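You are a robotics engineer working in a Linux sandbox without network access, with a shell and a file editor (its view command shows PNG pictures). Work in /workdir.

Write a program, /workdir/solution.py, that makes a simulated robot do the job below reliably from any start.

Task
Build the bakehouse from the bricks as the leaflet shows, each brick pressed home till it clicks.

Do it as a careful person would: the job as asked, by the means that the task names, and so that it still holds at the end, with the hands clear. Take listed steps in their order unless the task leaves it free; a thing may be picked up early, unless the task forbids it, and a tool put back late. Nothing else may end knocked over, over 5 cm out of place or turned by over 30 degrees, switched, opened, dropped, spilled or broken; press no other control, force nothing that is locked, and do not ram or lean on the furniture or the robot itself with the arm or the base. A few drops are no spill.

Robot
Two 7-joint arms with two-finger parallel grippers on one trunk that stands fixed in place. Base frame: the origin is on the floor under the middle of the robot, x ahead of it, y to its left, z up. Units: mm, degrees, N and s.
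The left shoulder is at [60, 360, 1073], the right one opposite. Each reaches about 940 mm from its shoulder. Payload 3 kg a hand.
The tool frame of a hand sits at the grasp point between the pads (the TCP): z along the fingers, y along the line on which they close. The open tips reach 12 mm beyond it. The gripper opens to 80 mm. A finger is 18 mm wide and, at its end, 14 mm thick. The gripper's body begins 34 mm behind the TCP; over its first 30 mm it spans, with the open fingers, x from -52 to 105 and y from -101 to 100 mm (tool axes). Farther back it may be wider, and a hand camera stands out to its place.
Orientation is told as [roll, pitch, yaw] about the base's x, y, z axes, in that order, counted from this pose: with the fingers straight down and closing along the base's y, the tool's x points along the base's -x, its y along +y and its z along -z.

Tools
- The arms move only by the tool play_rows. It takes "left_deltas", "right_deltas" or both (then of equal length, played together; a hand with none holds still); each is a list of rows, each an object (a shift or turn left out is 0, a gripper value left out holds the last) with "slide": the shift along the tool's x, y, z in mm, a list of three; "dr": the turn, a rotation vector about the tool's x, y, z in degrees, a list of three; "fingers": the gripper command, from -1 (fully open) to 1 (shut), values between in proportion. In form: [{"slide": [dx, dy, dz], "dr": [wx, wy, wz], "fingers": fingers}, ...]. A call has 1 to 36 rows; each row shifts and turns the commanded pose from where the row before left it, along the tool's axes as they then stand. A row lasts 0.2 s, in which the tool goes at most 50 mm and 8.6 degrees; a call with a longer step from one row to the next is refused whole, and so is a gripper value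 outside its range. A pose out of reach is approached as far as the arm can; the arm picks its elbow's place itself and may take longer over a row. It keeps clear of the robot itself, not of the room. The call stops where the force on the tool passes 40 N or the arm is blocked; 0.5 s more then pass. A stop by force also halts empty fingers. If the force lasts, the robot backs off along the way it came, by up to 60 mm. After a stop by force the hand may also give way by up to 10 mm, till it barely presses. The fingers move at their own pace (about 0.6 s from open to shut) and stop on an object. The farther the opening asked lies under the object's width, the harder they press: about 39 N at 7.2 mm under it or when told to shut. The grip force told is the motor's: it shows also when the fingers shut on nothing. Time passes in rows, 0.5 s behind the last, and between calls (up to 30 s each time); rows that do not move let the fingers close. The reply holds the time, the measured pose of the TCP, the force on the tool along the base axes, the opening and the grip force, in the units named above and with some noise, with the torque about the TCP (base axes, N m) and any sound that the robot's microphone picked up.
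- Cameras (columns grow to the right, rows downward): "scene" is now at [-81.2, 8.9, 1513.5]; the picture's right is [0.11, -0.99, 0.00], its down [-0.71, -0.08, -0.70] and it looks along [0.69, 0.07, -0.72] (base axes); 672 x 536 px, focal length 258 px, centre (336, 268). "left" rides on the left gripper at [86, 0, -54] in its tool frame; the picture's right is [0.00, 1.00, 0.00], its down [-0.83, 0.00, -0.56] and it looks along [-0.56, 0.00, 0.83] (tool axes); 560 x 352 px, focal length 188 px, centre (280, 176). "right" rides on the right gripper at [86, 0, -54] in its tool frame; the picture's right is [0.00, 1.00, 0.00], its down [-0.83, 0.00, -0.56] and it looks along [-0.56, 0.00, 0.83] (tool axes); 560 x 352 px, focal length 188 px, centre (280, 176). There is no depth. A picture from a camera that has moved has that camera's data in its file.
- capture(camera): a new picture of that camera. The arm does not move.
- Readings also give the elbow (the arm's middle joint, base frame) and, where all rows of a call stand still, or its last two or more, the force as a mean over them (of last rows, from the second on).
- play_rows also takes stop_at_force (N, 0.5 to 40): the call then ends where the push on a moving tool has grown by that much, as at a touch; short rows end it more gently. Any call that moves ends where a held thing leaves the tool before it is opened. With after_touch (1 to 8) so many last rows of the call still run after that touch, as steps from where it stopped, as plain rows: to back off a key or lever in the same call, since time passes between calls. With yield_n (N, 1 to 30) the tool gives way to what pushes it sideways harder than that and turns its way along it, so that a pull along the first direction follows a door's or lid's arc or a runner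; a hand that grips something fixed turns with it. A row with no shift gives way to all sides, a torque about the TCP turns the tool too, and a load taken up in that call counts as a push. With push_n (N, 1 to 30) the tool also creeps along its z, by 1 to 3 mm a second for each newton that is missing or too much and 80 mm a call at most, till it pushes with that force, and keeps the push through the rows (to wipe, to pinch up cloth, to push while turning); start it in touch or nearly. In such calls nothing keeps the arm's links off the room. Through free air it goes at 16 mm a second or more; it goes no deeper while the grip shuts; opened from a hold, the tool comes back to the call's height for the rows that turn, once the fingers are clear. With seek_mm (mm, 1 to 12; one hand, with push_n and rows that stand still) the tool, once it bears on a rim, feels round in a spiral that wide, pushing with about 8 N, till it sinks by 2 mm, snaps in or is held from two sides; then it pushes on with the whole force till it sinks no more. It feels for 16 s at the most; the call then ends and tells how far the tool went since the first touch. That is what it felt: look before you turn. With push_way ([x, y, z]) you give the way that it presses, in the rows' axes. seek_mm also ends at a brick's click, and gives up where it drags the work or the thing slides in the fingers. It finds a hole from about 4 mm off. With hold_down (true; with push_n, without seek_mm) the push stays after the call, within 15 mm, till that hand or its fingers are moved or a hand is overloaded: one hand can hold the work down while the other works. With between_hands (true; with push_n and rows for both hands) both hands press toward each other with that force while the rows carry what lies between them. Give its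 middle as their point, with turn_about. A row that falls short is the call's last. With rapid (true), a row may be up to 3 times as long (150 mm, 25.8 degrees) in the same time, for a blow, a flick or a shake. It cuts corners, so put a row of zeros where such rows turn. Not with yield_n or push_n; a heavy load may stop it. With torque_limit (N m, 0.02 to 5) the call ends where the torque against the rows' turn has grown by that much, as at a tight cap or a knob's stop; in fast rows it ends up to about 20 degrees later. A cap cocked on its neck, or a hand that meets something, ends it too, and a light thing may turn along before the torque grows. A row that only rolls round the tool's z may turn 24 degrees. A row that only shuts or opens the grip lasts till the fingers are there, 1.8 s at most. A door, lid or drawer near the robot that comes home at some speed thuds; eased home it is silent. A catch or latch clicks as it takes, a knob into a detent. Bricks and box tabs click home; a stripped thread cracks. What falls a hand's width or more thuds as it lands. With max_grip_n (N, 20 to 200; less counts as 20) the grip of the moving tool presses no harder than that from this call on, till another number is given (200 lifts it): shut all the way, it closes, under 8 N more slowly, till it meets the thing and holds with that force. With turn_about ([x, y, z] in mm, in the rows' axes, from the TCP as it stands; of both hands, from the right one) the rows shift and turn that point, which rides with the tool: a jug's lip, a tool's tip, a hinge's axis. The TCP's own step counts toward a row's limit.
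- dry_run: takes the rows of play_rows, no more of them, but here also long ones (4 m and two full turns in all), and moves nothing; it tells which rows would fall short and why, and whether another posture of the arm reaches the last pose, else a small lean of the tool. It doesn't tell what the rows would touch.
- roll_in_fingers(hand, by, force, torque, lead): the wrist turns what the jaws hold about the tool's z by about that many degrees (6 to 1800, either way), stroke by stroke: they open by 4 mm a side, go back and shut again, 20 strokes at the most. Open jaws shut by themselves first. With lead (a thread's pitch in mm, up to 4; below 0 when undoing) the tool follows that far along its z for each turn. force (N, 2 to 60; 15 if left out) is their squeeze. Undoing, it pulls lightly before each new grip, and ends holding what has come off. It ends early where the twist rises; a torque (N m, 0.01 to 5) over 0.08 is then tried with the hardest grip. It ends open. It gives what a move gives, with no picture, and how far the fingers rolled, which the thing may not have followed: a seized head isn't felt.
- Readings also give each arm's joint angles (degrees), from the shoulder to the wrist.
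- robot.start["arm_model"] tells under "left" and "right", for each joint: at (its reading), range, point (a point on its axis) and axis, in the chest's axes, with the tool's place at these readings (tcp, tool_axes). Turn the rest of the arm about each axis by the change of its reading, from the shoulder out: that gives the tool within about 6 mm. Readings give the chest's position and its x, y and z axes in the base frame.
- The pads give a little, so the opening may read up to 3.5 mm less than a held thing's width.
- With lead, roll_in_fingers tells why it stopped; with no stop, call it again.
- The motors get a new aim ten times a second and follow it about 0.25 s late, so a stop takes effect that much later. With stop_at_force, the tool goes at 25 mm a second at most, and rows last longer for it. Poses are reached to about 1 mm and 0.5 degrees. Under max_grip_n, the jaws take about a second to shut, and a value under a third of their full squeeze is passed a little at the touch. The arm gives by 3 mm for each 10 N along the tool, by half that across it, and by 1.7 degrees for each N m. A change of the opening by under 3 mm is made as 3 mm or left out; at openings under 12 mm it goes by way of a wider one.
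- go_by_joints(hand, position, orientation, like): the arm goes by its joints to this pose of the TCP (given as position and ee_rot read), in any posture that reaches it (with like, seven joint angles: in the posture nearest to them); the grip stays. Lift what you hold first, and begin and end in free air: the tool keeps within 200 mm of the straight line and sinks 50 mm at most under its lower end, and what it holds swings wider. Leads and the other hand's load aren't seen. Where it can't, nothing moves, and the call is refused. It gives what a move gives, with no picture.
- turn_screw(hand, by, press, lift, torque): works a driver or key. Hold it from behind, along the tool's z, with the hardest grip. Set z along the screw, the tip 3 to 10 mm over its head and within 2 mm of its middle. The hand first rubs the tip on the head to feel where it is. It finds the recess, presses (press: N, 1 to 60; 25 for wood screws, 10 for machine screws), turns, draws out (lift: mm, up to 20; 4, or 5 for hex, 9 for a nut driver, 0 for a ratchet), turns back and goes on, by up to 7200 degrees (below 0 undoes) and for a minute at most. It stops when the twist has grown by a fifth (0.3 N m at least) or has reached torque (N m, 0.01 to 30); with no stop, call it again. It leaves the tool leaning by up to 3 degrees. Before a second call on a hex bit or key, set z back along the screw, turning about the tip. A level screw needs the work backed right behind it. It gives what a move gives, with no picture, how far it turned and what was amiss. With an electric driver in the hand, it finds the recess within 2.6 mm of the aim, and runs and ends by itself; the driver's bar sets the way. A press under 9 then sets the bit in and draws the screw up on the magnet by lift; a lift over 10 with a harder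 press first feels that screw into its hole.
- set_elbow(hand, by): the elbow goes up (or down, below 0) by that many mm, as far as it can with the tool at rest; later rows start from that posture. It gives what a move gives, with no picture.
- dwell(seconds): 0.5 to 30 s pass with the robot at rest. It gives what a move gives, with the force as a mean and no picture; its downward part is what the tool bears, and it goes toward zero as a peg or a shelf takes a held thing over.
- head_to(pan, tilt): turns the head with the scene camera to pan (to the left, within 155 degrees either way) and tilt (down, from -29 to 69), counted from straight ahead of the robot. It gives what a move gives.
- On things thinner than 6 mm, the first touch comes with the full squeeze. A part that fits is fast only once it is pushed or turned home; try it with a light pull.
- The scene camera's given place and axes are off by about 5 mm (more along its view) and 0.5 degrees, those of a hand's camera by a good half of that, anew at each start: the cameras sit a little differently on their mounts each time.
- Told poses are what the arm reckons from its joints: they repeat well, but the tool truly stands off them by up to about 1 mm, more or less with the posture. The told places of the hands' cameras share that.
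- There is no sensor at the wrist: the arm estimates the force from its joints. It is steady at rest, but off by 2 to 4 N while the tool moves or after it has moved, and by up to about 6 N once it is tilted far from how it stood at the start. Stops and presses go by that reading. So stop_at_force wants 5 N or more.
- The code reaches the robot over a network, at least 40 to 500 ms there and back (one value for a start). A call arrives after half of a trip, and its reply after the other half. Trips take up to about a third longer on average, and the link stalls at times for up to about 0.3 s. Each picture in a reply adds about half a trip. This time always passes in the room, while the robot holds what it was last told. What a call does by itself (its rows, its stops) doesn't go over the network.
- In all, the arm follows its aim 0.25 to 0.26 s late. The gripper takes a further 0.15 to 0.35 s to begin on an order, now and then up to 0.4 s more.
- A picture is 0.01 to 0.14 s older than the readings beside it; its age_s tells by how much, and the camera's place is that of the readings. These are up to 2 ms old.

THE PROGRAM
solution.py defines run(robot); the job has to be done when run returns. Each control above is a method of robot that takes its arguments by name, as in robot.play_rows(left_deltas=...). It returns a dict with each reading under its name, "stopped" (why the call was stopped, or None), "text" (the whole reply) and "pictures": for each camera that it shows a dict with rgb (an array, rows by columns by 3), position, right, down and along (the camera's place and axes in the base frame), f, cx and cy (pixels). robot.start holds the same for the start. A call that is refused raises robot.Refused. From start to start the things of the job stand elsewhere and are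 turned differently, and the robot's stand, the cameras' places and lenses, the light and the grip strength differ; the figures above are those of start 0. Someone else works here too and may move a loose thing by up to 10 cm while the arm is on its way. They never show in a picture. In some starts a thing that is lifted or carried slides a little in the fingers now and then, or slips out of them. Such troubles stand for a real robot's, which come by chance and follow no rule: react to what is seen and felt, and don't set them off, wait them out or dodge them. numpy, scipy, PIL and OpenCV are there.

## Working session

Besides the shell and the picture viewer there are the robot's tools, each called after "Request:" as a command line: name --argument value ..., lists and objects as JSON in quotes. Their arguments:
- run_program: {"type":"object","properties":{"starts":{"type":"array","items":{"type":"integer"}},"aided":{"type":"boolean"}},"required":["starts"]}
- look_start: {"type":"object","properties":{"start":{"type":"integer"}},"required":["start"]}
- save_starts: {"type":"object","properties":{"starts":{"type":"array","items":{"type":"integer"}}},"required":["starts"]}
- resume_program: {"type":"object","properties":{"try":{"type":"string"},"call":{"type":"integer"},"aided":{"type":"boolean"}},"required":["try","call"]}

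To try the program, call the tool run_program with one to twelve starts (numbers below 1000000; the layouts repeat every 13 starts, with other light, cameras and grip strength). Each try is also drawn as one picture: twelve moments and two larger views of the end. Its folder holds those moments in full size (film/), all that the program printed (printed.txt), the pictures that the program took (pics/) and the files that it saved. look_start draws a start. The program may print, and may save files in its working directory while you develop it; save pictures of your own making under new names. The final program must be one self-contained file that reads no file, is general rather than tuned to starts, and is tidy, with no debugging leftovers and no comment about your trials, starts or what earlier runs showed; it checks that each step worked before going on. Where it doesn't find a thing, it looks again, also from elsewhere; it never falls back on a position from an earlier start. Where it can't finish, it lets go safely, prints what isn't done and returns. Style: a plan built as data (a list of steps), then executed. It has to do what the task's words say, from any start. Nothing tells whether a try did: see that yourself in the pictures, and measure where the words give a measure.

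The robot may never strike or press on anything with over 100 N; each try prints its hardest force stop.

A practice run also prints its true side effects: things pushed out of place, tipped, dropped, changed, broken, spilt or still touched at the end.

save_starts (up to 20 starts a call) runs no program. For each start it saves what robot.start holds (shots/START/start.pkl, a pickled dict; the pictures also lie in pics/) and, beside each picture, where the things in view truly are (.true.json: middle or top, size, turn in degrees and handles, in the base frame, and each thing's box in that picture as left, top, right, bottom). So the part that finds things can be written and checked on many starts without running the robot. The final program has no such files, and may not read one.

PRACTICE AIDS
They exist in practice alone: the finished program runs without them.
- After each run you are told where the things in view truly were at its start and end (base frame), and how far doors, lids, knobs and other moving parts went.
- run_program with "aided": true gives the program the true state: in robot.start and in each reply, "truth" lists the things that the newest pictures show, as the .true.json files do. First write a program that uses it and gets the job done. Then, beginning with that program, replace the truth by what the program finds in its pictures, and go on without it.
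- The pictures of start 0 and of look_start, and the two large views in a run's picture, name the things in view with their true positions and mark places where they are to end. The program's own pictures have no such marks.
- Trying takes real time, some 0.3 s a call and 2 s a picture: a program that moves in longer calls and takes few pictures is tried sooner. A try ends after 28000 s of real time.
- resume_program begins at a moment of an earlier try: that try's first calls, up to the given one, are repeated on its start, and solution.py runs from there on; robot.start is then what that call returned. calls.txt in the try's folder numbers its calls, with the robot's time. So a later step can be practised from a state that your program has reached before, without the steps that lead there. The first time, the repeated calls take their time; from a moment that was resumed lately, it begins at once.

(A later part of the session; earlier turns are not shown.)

```bash
cd /workdir; cat src/b_vision.py
```

```text
# ------------------------------------------------------------------------------------------
# Pictures

CAMERA_IN_TOOL = pose((86.3, 0, -54.1)) @ pose(turn=(0, 0, 90)) @ pose(turn=(-34.2, 0, 0))
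TABLE, GREENISH, NEUTRAL, REDDISH, WARM = range(1, 6)
ON_TABLE = (10, 10, 1, 0, 0, 10)
FINE = 4  # drawings are made this many times finer than the picture


def blur(image, sigma):
    return cv2.GaussianBlur(image, (0, 0), sigma)


def weighted_blur(image, weight, sigma):
    weight = weight.astype(np.float32)
    return blur(image * weight[..., None], sigma) / (blur(weight, sigma)[..., None] + 1e-12)


def disc(radius):
    return cv2.getStructuringElement(cv2.MORPH_ELLIPSE, (2 * int(radius) + 1,) * 2)


def grown(mask, radius):
    return cv2.dilate(np.uint8(mask), disc(radius)) > 0


def opened(mask, radius):
    return cv2.morphologyEx(np.uint8(mask), cv2.MORPH_OPEN, disc(radius)) > 0


def pixels_of(mask):
    return cv2.findNonZero(np.uint8(mask))[:, 0] + 0.5


def finger_pieces(width):
    """Convex pieces that cover both fingers, in the tool frame."""
    pieces = []
    for side in (-1, 1):
        def ys(inner, outer):
            return side * (width / 2 + inner), side * (width / 2 + outer)
        pieces += [corners((-9.5, 9.5), ys(0, 14.5), (-5.5, 13)),
                   np.r_[corners((-10, 10), ys(8, 15), (-5,)), corners((-12, 12), ys(17, 27), (-22,))],
                   corners((-12, 12), ys(10, 27), (-40, -19))]
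    return pieces


class View:
    """A hand camera's picture, with its pixels sorted into colour families."""

    def __init__(self, picture, mount, width):
        self.rgb = picture["rgb"].astype(np.float32)
        self.focal, self.centre = picture["f"], np.array([picture["cx"], picture["cy"]])
        self.size = np.array(self.rgb.shape[1::-1])
        axes = np.stack([picture["right"], picture["down"], picture["along"]], 1)
        self.told = pose(picture["position"], Rotation.from_matrix(axes).as_rotvec(degrees=True))
        self.tool = self.told @ inv(CAMERA_IN_TOOL)
        self.width = width
        self.use_mount(mount)
        self.sort_colours()

    def use_mount(self, mount):
        self.camera = self.told @ mount
        self.eye = self.camera[:3, 3]
        self.from_base = inv(self.camera)
        pieces = finger_pieces(self.width) + [corners((-22, 22), (-105, 105), (-45, -31))]
        self.hand = self.cover([carry(self.tool, piece) for piece in pieces], 3)

    def project(self, points):
        seen = carry(self.from_base, points)
        return seen[..., :2] / np.maximum(seen[..., 2:], 5) * self.focal + self.centre

    def on_plane(self, pixels, z):
        flat_rays = (np.asarray(pixels, float) - self.centre) / self.focal
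        rays = np.concatenate([flat_rays, np.ones_like(flat_rays[..., :1])], -1) @ self.camera[:3, :3].T
        return self.eye + rays * (z - self.eye[2]) / np.minimum(rays[..., 2:], -1e-3)

    def cover(self, pieces, margin=0):
        """The pixels that convex pieces (points in the base frame) cover."""
        mask = np.zeros(self.size[::-1], np.uint8)
        for piece in pieces:
            cv2.fillConvexPoly(mask, np.round((hull(self.project(piece)) - 0.5) * 8).astype(np.int32), 1, shift=3)
        return cv2.dilate(mask, disc(margin)) > 0

    def parts_cover(self, parts, margin=0):
        return self.cover([carry(at, kind.shell) for kind, at in parts], margin)

    @property
    def blind(self):
        """The pixels that tell nothing about the table: the hand, the room and the picture's rim."""
        return self.hand | grown(np.pad(self.over_table[1:-1, 1:-1] == 0, 1, constant_values=True), 1)

    def sort_colours(self):
        """The purple table top serves as the reference that takes the colour cast out. A blurred
        edge pixel goes to the table or to the part, whichever makes up most of its colour."""
        smooth = blur(self.rgb, 0.6)
        red, green, blue = np.log(smooth + 8).transpose(2, 0, 1)
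        purple = ((red + blue) / 2 - green > 0.14) & (blue > green + 0.03) & (red < blue + 0.35) & ~self.hand
        reference = np.median(smooth[purple], 0) if purple.sum() > 500 else (118, 96, 133)
        smooth = smooth / np.float32(reference) * np.float32((120, 90, 150))
        self.logs = np.log(smooth + 8)
        family = self.families(self.logs)
        other = opened(family != TABLE, 1)
        near = grown(other, 3)
        ground = weighted_blur(smooth, ~near + 1e-4 * ~other, 4)
        part = weighted_blur(smooth, other * norm(smooth - ground, axis=-1) ** 2, 1.3)
        share = ((smooth - ground) * (part - ground)).sum(-1) / (norm(part - ground, axis=-1) ** 2 + 1)
        on_top = ~grown(~other, 1) | other & (share > 0.3) | near & (share > 0.5)
        gaps = [cv2.distanceTransform(np.uint8(~opened(family == f, 2 if f == REDDISH else 1)), cv2.DIST_L2, 3)
                for f in range(GREENISH, WARM + 1)]
        self.family = np.where(on_top, GREENISH + np.argmin(gaps, 0), TABLE).astype(np.uint8)
        bare = opened(~on_top & ~self.hand, 5)
        self.over_table = np.zeros(bare.shape, np.uint8)
        if bare.any():
            cv2.fillConvexPoly(self.over_table, np.int32(hull(pixels_of(bare))), 1)

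    def families(self, logs):
        a, b = self.chroma(logs)
        rules = [(logs.max(-1) < 3.6, NEUTRAL),
                 ((logs[..., 2] > 3.9) & (0.45 * a + 0.89 * b > 0.21) & (a < 0.45) & (a > -0.05), TABLE),
                 (a < -0.16, GREENISH),
                 ((np.hypot(a, b) < 0.27) | (b > a), NEUTRAL),
                 (b > -0.45 * a, REDDISH)]
        return np.select(*zip(*rules), WARM)

    @staticmethod
    def chroma(logs):
        return logs[..., 0] - logs[..., 1] - 0.09, logs[..., 2] - logs[..., 1] - 0.13

    def against_table(self, patch):
        """The picture's logarithmic colours, counted from the brightness of the table round a patch."""
        ground = grown(patch, 12) & ~grown(patch, 5) & (self.family == TABLE)
        return self.logs - (np.median(self.logs[ground].mean(1)) if ground.any() else 4.75)

    def colour_of(self, patch):
        """The name of a patch's colour. Glare pales it, but hardly changes the strength of the hue."""
        cores = (~grown(~patch, 2), ~grown(~patch, 1), patch)
        logs = self.against_table(patch)[next(core for core in cores if core.sum() >= min(12, patch.sum()))]
        a, b = self.chroma(logs)
        saturation = np.hypot(a, b)
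        strength = saturation * np.exp(logs.mean(1))
        if np.median(saturation) < 0.145 or np.median(strength) < 0.08:
            return "neutral"
        vivid = saturation >= np.median(saturation)
        hue = np.degrees(np.median(np.arctan2(-b[vivid], a[vivid])))
        if abs(hue) > 105:
            return "green"
        if np.percentile(strength, 85) < 0.44:
            return "brown"
        return "red" if hue < 20 else "orange" if hue < 67 else "yellow"

    def neutral_brick(self, patch, at):
        """Tells white from grey from black by the brick's top, which is lit as the table is."""
        top = self.cover([carry(at, corners((-15, 15), (-15, 15), (BRICK,)))]) & ~grown(~patch, 1)
        light = np.percentile(self.against_table(patch)[top if top.any() else patch].mean(1), 60)
        return WHITE if light > 0.52 - norm(at[:3, 3] - self.eye) / 3000 else GREY if light > -0.15 else BLACK

    def hole_contrast(self, kind, at):
        """How much darker the picture is where a part has the hollows of its studs than round them."""
        def brightness(radius):
            pixels = self.project(carry(at, kind.holes[:, None] + radius * CIRCLE))
            return cv2.remap(self.logs.max(-1), np.float32(pixels - 0.5), None, cv2.INTER_LINEAR).mean(1)

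        return np.median(brightness(3.8) - brightness(1.2))

    def from_above(self, image, z, origin, shape, step):
        """An image laid out on the level z: columns run along x, rows along y."""
        grid = np.array([[step, 0, origin[0]], [0, step, origin[1]], [0, 0, z], [0, 0, 1]])
        lens = np.array([[self.focal, 0, self.centre[0] - 0.5], [0, self.focal, self.centre[1] - 0.5], [0, 0, 1]])
        to_pixels = lens @ self.from_base[:3] @ grid
        laid = cv2.warpPerspective(image.astype(np.float32), to_pixels, shape,
                                   flags=cv2.INTER_LINEAR | cv2.WARP_INVERSE_MAP)
        columns, rows = np.meshgrid(np.arange(shape[0]), np.arange(shape[1]))
        return laid * (to_pixels[2, 0] * columns + to_pixels[2, 1] * rows + to_pixels[2, 2] > 1)


def match_outline(view, kind, patch, hidden, guess, radius, yaw_range):
    """The place and yaw near a guessed pose at which a part's outline best covers a patch."""
    evidence = np.where(patch, 1, np.where(hidden, 0, np.where(view.family == TABLE, -1, -0.3)))
    z, middle = guess[2, 3] + kind.height / 2, guess[:2, 3]
    step = np.clip(norm(kind.half) / 25, 1, 2)
    count = 0 if kind.form == "round" else int(yaw_range / np.clip(250 / norm(kind.half), 3, 8)) + 1
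    centred = shifted(guess, -guess[:3, 3])
    turns = [flat(0, 0, 0, yaw) @ centred for yaw in np.linspace(-yaw_range, yaw_range, 2 * count + 1) * bool(count)]
    outlines = []
    for turn in turns:
        rays = carry(turn, kind.shell) + guess[:3, 3] - view.eye
        outlines.append(hull(view.eye + rays * (z - view.eye[2]) / np.minimum(rays[:, 2:], -1)) - middle)
    inner = int(min(np.abs(np.concatenate(outlines)).max(), 200) / step) + 2
    reach = int(radius / step) + 1
    laid = view.from_above(evidence, z, middle - (inner + reach) * step, (2 * (inner + reach) + 1,) * 2, step)
    best = (-np.inf, guess)
    for turn, outline in zip(turns, outlines):
        stamp = np.zeros((2 * inner + 1,) * 2, np.uint8)
        cv2.fillConvexPoly(stamp, np.round((outline / step + inner) * 8).astype(np.int32), 1, shift=3)
        scores = cv2.matchTemplate(laid, stamp.astype(np.float32), cv2.TM_CCORR)
        top = scores.max()
        if top > best[0]:
            rows, columns = np.nonzero(scores >= top - 0.002 * abs(top))
            place = middle + (np.array([columns.mean(), rows.mean()]) - reach) * step
            best = (top, shifted(turn, (*place, guess[2, 3])))
    return best[1]


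def rim_between(patch, ground):
    """Points along the border between two sets of pixels."""
    rim = [pixels_of(border) + half
           for border, half in (((patch[:, 1:] & ground[:, :-1]) | (patch[:, :-1] & ground[:, 1:]), (0.5, 0)),
                                ((patch[1:] & ground[:-1]) | (patch[:-1] & ground[1:]), (0, 0.5))) if border.any()]
    rim = np.concatenate(rim + [np.zeros((0, 2))])
    return rim[::len(rim) // 250 + 1]


def fit_rims(kind, rims, guess, leeway):
    """Refines a part's pose until its outline runs along the rims, each given with its view."""
    spread = np.diag(leeway)[np.flatnonzero(leeway)]

    def placed(values):
        change = values @ spread
        return guess @ pose(change[:3], change[3:])

    def outside(view, rim, shell):
        pixels = view.project(shell)
        outline = pixels[cv2.convexHull(np.float32(pixels), returnPoints=False)[:, 0]]
        normals = (np.roll(outline, -1, 0) - outline)[:, ::-1] * (1, -1)
        normals /= norm(normals, axis=1, keepdims=True) + 1e-9
        return (rim @ normals.T - (outline * normals).sum(1)).max(1)

    def errors(values):
        shell = carry(placed(values), kind.shell)
        return np.concatenate([np.arcsinh(outside(view, rim, shell) - 0.7) for view, rim in rims] + [2 * values])

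    return placed(least_squares(errors, np.zeros(len(spread)), loss="soft_l1", x_scale=0.1, max_nfev=20, ftol=1e-4).x)


def fit_rim(view, kind, patch, hidden, guess, leeway):
    """Fits a part's outline to the border between a patch and the table."""
    rim = rim_between(patch, (view.family == TABLE) & ~hidden & ~patch)
    return fit_rims(kind, [(view, rim)], guess, leeway) if len(rim) >= 20 else guess


def draw(canvas, solid, placed, focal, centre, first_shade):
    """Paints a solid's shade numbers; placed is its pose in the camera frame."""
    def paint(polygons, shade):
        seen = carry(placed, polygons)
        seen = seen[seen[..., 2].min(1) > 10]
        if len(seen):
            pixels = (seen[..., :2] / seen[..., 2:] * focal + centre) * FINE - 0.5
            cv2.fillPoly(canvas, list(np.round(pixels * 16).astype(np.int32)), int(first_shade + shade), shift=4)

    eye = inv(placed)[:3, 3]
    for polygons, normal, shade in solid.faces:
        facing = (eye - polygons[:, 0]) @ normal > 0
        if facing.any():
            paint(polygons[facing], shade)
    sight = eye - solid.holes
    slip = sight[:, :2] * HOLE_DEPTH / (np.abs(sight[:, 2:]) + HOLE_DEPTH)
    shows = (norm(slip, axis=1) < 1.9 * HOLE_RADIUS) & (sight[:, 2] > 0)
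    if shows.any():
        slip = slip[shows]
        angles = (np.arctan2(slip[:, 1:], slip[:, :1])
                  + np.arccos(norm(slip, axis=1, keepdims=True) / 2 / HOLE_RADIUS) * np.linspace(-1, 1, 7))
        arc = np.stack([np.cos(angles), np.sin(angles)], -1) * HOLE_RADIUS
        floor = np.concatenate([arc, slip[:, None] - arc[:, 1:-1]], 1)
        paint(solid.holes[shows][:, None] + np.pad(floor, ((0, 0), (0, 0), (0, 1))), HOLE_FLOOR)


Fit = namedtuple("Fit", "pose information misfit")


def fit_looks(view, group, guess, leeway, scales, hidden, behind=(), prior=None):
    """Refines the pose of a rigid group of parts until its drawing matches the picture.

    group lists (kind, pose in the group), behind lists (solid, pose in the base frame) in drawing
    order. leeway gives the spread of the six pose values about the prior (0 holds one fixed).
    The faces' colours are fitted too, and only local contrast counts, so shadows and glare do not.
    """
    leeway = np.array(leeway, float)
    free = np.flatnonzero(leeway)
    prior = guess if prior is None else prior
    points = np.concatenate([carry(at, kind.box) for kind, at in group])
    pixels = view.project(carry(guess, points))
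    low = np.clip(pixels.min(0) - 12, 0, view.size - 24).astype(int)
    high = np.clip(pixels.max(0) + 12, low + 24, view.size).astype(int)
    window = np.s_[low[1]:high[1], low[0]:high[0]]
    size = tuple(int(n) for n in high - low)
    usable = ~hidden[window]
    eye = carry(inv(guess), view.eye)
    group = sorted(group, key=lambda part: (round(part[1][2, 3]), -norm(part[1][:3, 3] - eye)))
    backdrop = np.zeros((size[1] * FINE, size[0] * FINE), np.uint8)
    for i, (solid, at) in enumerate(behind):
        draw(backdrop, solid, view.from_base @ at, view.focal, view.centre - low, 1 + i * SHADES)
    own = 1 + len(behind) * SHADES
    mm_per_pixel = norm(eye - points.mean(0)) / view.focal
    nudges = 0.6 * mm_per_pixel * np.r_[np.ones(3), np.full(3, 57.3 / norm(points, axis=1).mean())]

    def drawing(at):
        canvas = backdrop.copy()
        for i, (kind, local) in enumerate(group):
            draw(canvas, kind, view.from_base @ at @ local, view.focal, view.centre - low, own + i * SHADES)
        return canvas

    def shrunk(image):
        return cv2.resize(image, size, interpolation=cv2.INTER_AREA).astype(np.float32)

    result = Fit(guess, None, 1.0)
    for scale in scales:
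        soft = np.hypot(scale, 0.6)
        canvas = drawing(result.pose)
        seen = blur(view.rgb[window], scale)
        near = cv2.dilate(shrunk(cv2.compare(canvas, own, cv2.CMP_GE)), disc(2 * scale + 2)) > 0
        near &= usable
        if near.sum() < 40:
            return Fit(guess, None, 1.0)
        shades = np.flatnonzero(cv2.calcHist([canvas], [0], None, [256], [0, 256]))
        shares = np.stack([blur(shrunk(cv2.compare(canvas, int(s), cv2.CMP_EQ)), soft)[near] / 255 for s in shades], 1)
        kernel = (int(6 * soft + 2) | 1,) * 2
        weight = near.astype(np.float32)[..., None]

        def local_mean(image):
            def spread(values):
                return cv2.blur(cv2.blur(values, kernel), kernel).reshape(values.shape)
            return spread(image * weight) / (spread(weight) + 1e-4)

        for _ in range(2):
            weighted = shares * weight[near]
            means = weighted.T @ seen[near] / (weighted.sum(0)[:, None] + 1e-6)
            colours = np.linalg.solve(weighted.T @ shares + 0.3 * np.eye(len(shades)),
                                      weighted.T @ seen[near] + 0.3 * means)
            model = np.zeros_like(seen)
            model[near] = shares @ colours
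            seen_detail, model_detail = seen - local_mean(seen), model - local_mean(model)
            gain = np.clip((local_mean(seen_detail * model_detail) + 10) / (local_mean(model_detail ** 2) + 10), 0, 3)
            residual = seen_detail - gain * model_detail
            error = local_mean((residual ** 2).sum(-1, keepdims=True))
            weight = near[..., None] / (1 + error / (3 * np.median(error[near]) + 4))
        palette = np.zeros((256, 1, 3), np.uint8)
        palette[shades, 0] = np.clip(0.8 * colours + 20, 0, 255)
        slopes = []
        for i in free:
            nudge = np.eye(6)[i] * nudges[i] * soft
            ahead, back = (shrunk(cv2.applyColorMap(drawing(result.pose @ pose(d[:3], d[3:])), palette))
                           for d in (nudge, -nudge))
            change = blur(ahead - back, soft) / (0.8 * 2 * nudge[i])
            slopes.append((gain * (change - local_mean(change)))[near].ravel())
        slopes, weights, errors = np.array(slopes, float), np.repeat(weight[near], 3), residual[near].ravel()
        weights = weights / (np.average(errors ** 2, weights=weights) * 12 * np.pi * soft ** 2 + 1e-6)
        information = np.zeros((6, 6))
        information[np.ix_(free, free)] = (slopes * weights) @ slopes.T
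        stiffness = leeway[free] ** -2
        step = np.zeros(6)
        step[free] = np.linalg.solve(information[np.ix_(free, free)] + np.diag(stiffness),
                                     slopes @ (weights * errors) - stiffness * six(inv(prior) @ result.pose)[free])
        misfit = np.sqrt((errors ** 2).sum() / ((seen_detail[near] ** 2).sum() + 1e-6))
        result = Fit(result.pose @ pose(step[:3], step[3:]), information, misfit)
    return result


Sighting = namedtuple("Sighting", "kind pose score distance patch cut")


def patches_of(mask):
    mask = cv2.morphologyEx(np.uint8(mask), cv2.MORPH_CLOSE, disc(1))
    contours = cv2.findContours(np.uint8(opened(mask, 2)), cv2.RETR_EXTERNAL, cv2.CHAIN_APPROX_SIMPLE)[0]
    return [cv2.drawContours(np.zeros_like(mask), [contour], 0, 1, -1) > 0 for contour in contours]


def readings_of(view, patch, table, hidden):
    """The parts that would explain a patch, the best first."""
    outline = hull(view.on_plane(hull(pixels_of(patch)), table + 10))
    middle = flat(*(outline.max(0) + outline.min(0)) / 2, table)
    distance = norm(middle[:3, 3] - view.eye)
    if (not 120 < cv2.contourArea(outline) < 32000 or np.ptp(outline, axis=0).max() > 300
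            or distance > 2.2 * (view.eye[2] - table)):
        return []
    colour = view.colour_of(patch)
    cut = grown(patch, 3)[hidden].any()
    readings = [Sighting(UNKNOWN, middle, 0.65, distance, patch, cut)]
    for kind in KINDS:
        if kind.colour == colour and kind not in (GREY, BLACK):
            at = match_outline(view, kind, patch, hidden, middle, 14, kind.period / 2)
            at = fit_rim(view, kind, patch, hidden, at, ON_TABLE)
            drawn = view.parts_cover([(kind, at)])
            shown = drawn & (patch | ~hidden & (view.family == TABLE))
            whole = shown.sum() / (cv2.contourArea(hull(view.project(carry(at, kind.shell)))) + 1)
            score = (shown & patch).sum() / (shown | patch).sum() * min(1, whole + 0.12)
            kind = view.neutral_brick(patch, at) if kind is WHITE else kind
            readings.append(Sighting(kind, at, score, distance, patch, cut))
    return sorted(readings, key=lambda reading: -reading.score)


def sight_parts(view, table, hidden):
    """What lies on the table in one picture; a patch that no part fits is an unknown thing."""
    sightings = []
    for patch in patches_of((view.family != TABLE) & ~hidden):
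        found = readings_of(view, patch, table, hidden)[:1]
        if found and found[0].score < 0.78:
            pieces = [piece for family in range(GREENISH, WARM + 1)
                      for piece in patches_of(patch & (view.family == family))]
            split = [s for piece in pieces if len(pieces) > 1 for s in readings_of(view, piece, table, hidden)[:1]]
            if any(s.score > found[0].score + 0.1 for s in split):
                found = split
        sightings += [s for s in found if not s.cut or s.score > 0.78 and s.kind is not ROUND]
    return sightings


def examine(view, kind, patch, guess, hidden):
    """Fits a sighted part closely. Which way a slope falls is told by its looks."""
    fits, group = [], [(kind, np.eye(4))]
    for turn in range(0, 360, {ROOF: 180, YELLOW: 90}.get(kind, 360)):
        rough = match_outline(view, kind, patch, hidden, guess @ flat(0, 0, 0, turn), 14, 25)
        rough = fit_looks(view, group, rough, (10, 10, 0, 0, 0, 10), (2.5, 1.8, 1.3), hidden).pose
        fits.append(fit_looks(view, group, rough, ON_TABLE, (0.9, 0.8, 0.7), hidden))
    return min(fits, key=lambda fit: fit.misfit + 0.03 * abs(fit.pose[2, 3] - guess[2, 3])
               - min(view.hole_contrast(kind, fit.pose), 0.4))


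def measure(view, group, guess, hidden, leeway, radius=15, yaw_range=9):
    """Fits the first part of a group, with the rest on it, within a radius of a guessed pose.
    Returns None for a poor fit; one that glare spoils still counts if the outline agrees."""
    kind, scales = group[0][0], (1.2, 0.8, 0.7)
    stuff = view.family == GREENISH if kind is BASE else view.family != TABLE
    rough = guess
    if radius:
        near = view.parts_cover([(kind, guess)])
        patches = [patch for patch in patches_of(stuff & ~hidden) if (patch & near).sum() > 0.15 * patch.sum()]
        if not patches:
            return None
        patch = np.any(patches, 0) & stuff
        outside = hidden | (view.family != TABLE) & ~patch
        rough = match_outline(view, kind, patch, outside, guess, radius, yaw_range)
        rough = fit_rim(view, kind, patch, outside, rough, np.multiply(leeway, (1, 1, 1, 0, 0, 1)))
        scales = (2.2, 1.6) + scales
    for _ in range(4):
        fit = fit_looks(view, group, rough, leeway, scales, hidden, prior=level(rough, guess[2, 3]))
        if norm(six(inv(rough) @ fit.pose)) < 1:
            break
        rough, scales = fit.pose, scales[-3:]
    drawn = view.parts_cover([(kind, fit.pose)])
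    shown = ~hidden & ~view.parts_cover([(other, fit.pose @ at) for other, at in group[1:]], 2)
    wrong = ~grown(~drawn, 2) & (view.family == TABLE) | grown(drawn, 8) & ~grown(drawn, 4) & stuff
    return fit if fit.misfit < (0.88 if (wrong & shown).sum() < 0.02 * (drawn & shown).sum() else 0.45) else None


def gauge_table(view):
    """The table's height, from how large the base plate looks; None unless all of it is in view."""
    for patch in sorted(patches_of((view.family == GREENISH) & ~view.blind), key=np.sum)[-1:]:
        middle, sides, yaw = cv2.minAreaRect(hull(view.on_plane(hull(pixels_of(patch)), view.eye[2] - 300)))
        if 1.3 < max(sides) / min(sides) < 2 and not grown(patch, 3)[view.blind].any():
            scale = np.sqrt(4 * np.prod(BASE.half) / np.prod(sides))
            place = view.eye + scale * 1.04 * (np.r_[middle, view.eye[2] - 300] - view.eye) - (0, 0, PLATE)
            guess = flat(*place, yaw + 90 * (sides[0] < sides[1]))
            fit = measure(view, [(BASE, np.eye(4))], guess, view.blind, (30, 30, 30, 0, 0, 10))
            return fit and fit.pose[2, 3]
    return None


def solve_mount(sights, guess, doubt):
    """From fits of one part in several views: how the camera really sits on its mount, the part's
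    pose, and how badly the views disagree. doubt is how far the guessed height may be off."""
    floor = np.diag((0.3, 0.3, 0.3, 0.7, 0.7, 0.25)) ** 2
    roots = [inv(np.linalg.cholesky(inv(fit.information + 0.01 * np.eye(6)) + floor)) for _, fit in sights]

    def unpack(values):
        return pose(values[:3], values[3:6]), guess @ flat(*values[6:])

    def errors(values):
        mount, at = unpack(values)
        return np.concatenate([root @ six(inv(view.told @ mount @ view.from_base @ fit.pose) @ at)
                               for root, (view, fit) in zip(roots, sights)]
                              + [values / (3, 3, 5, 0.4, 0.4, 0.4, 100, 100, doubt, 100)])

    result = least_squares(errors, np.zeros(10), loss="soft_l1")
    return *unpack(result.x), np.sqrt(np.mean(result.fun ** 2))


FAMILIES = {"neutral": {NEUTRAL}, "red": {REDDISH}, "orange": {WARM}, "yellow": {WARM},
            "brown": {WARM, REDDISH, NEUTRAL}}


class Search:
    """Several views in which to find a stray part among known ones. It may lie any way up, also on the house."""

    def __init__(self, views, kind, parts):
        self.views, self.kind, self.parts = views, kind, parts
        self.signs = [self.signs_in(view) for view in views]

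    def signs_in(self, view):
        """For each pixel: 1 if it may show the stray, -1 if it doesn't, 0 if there is no telling."""
        families = FAMILIES[self.kind.colour]
        alike = [(kind, at) for kind, at in self.parts if FAMILIES.get(kind.colour, families) & families]
        stray = np.isin(view.family, list(families)) & (view.chroma(view.logs)[0] > -0.14) & ~view.parts_cover(alike, 4)
        return np.select([view.blind, np.isin(view.family, (TABLE, GREENISH)), opened(stray, 2)], [0, -1, 1], 0)

    def trace(self, points):
        """The places among some points at which the views agree on the stray, the likeliest first."""
        votes = np.zeros(len(points))
        for view, sign in zip(self.views, self.signs):
            pixels = np.clip(view.project(points), 0, view.size - 1).astype(int)
            votes += blur(np.float32(np.where(sign < 0, -1.5, sign)), 2)[pixels[:, 1], pixels[:, 0]]
        places = []
        while votes.max() > 1.1 and len(places) < 3:
            near = norm(points - points[np.argmax(votes)], axis=1) < 35
            places.append(points[near & (votes > 0.8 * votes.max())].mean(0))
            votes[near] = 0
        return places

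    def outlines(self, place):
        """The poses round a place, clearly unlike each other, in which the stray's outline fits the views."""
        kind = self.kind
        ball = place + (norm(kind.middle - kind.box[0]) + 6) * Rotation.create_group("I").apply((0, 0.3, 0.95))
        patches = [(sign > 0) & view.cover([ball]) for view, sign in zip(self.views, self.signs)]
        rims = [(view, rim_between(grown(patch, 1) & (sign >= 0), sign < 0)[::3])
                for view, patch, sign in zip(self.views, patches, self.signs)]

        def overlap(at):
            drawn = [view.parts_cover([(kind, at)]) & (sign != 0) for view, sign in zip(self.views, self.signs)]
            return np.logical_and(drawn, patches).sum() / (np.logical_or(drawn, patches).sum() + 1)

        turns = [(0, pitch, 0) for pitch in range(0, 360 if kind.form == "slope" else 181, 45)]
        turns += [(90, 0, 0), (-90, 0, 0)] * (kind.period > 90)
        starts = [flat(*place, yaw) @ pose(turn=turn) @ pose(-kind.middle)
                  for turn in turns for yaw in range(0, 360, 30)]
        fits = [fit_rims(kind, rims, at, (10, 10, 10, 30, 30, 30)) for at in sorted(starts, key=overlap)[-40:]]
        fits = sorted(((overlap(at), at) for at in fits), key=lambda fit: -fit[0])
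        poses = []
        for score, at in fits:
            stances = [stance for other in poses for stance in kind.stances(other)]
            if score > max(0.6, fits[0][0] - 0.1) and all(norm(six(inv(stance) @ at)[3:]) > 25 for stance in stances):
                poses.append(at)
        return poses[:8]

    def fit(self, place):
        """The stray's pose round a place; which way up it lies is told by its looks. None if nothing fits."""
        hidden = [view.blind | view.parts_cover(self.parts, 2) & (sign <= 0)
                  for view, sign in zip(self.views, self.signs)]
        best = (np.inf, None)
        for at in self.outlines(place):
            for scales in ((1.8, 1.2), (0.9,)):
                fits = []
                for view, mask in zip(self.views, hidden):
                    fits.append(fit_looks(view, [(self.kind, np.eye(4))], at, (1, 1, 1, 2, 2, 2), scales, mask))
                    at = fits[-1].pose
            misfit = np.mean([fit.misfit for fit in fits]) - 0.03 * (at[2, 2] > 0.98)
            best = min(best, (misfit, at), key=lambda option: option[0])
        return best[1]

    def locate(self, place):
        """The stray's pose near a roughly known place; None if it isn't there."""
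        places = self.trace(place + np.mgrid[-45:46:3, -45:46:3, -21:22:3].reshape(3, -1).T)
        return next((at for place in places if (at := self.fit(place)) is not None), None)
```

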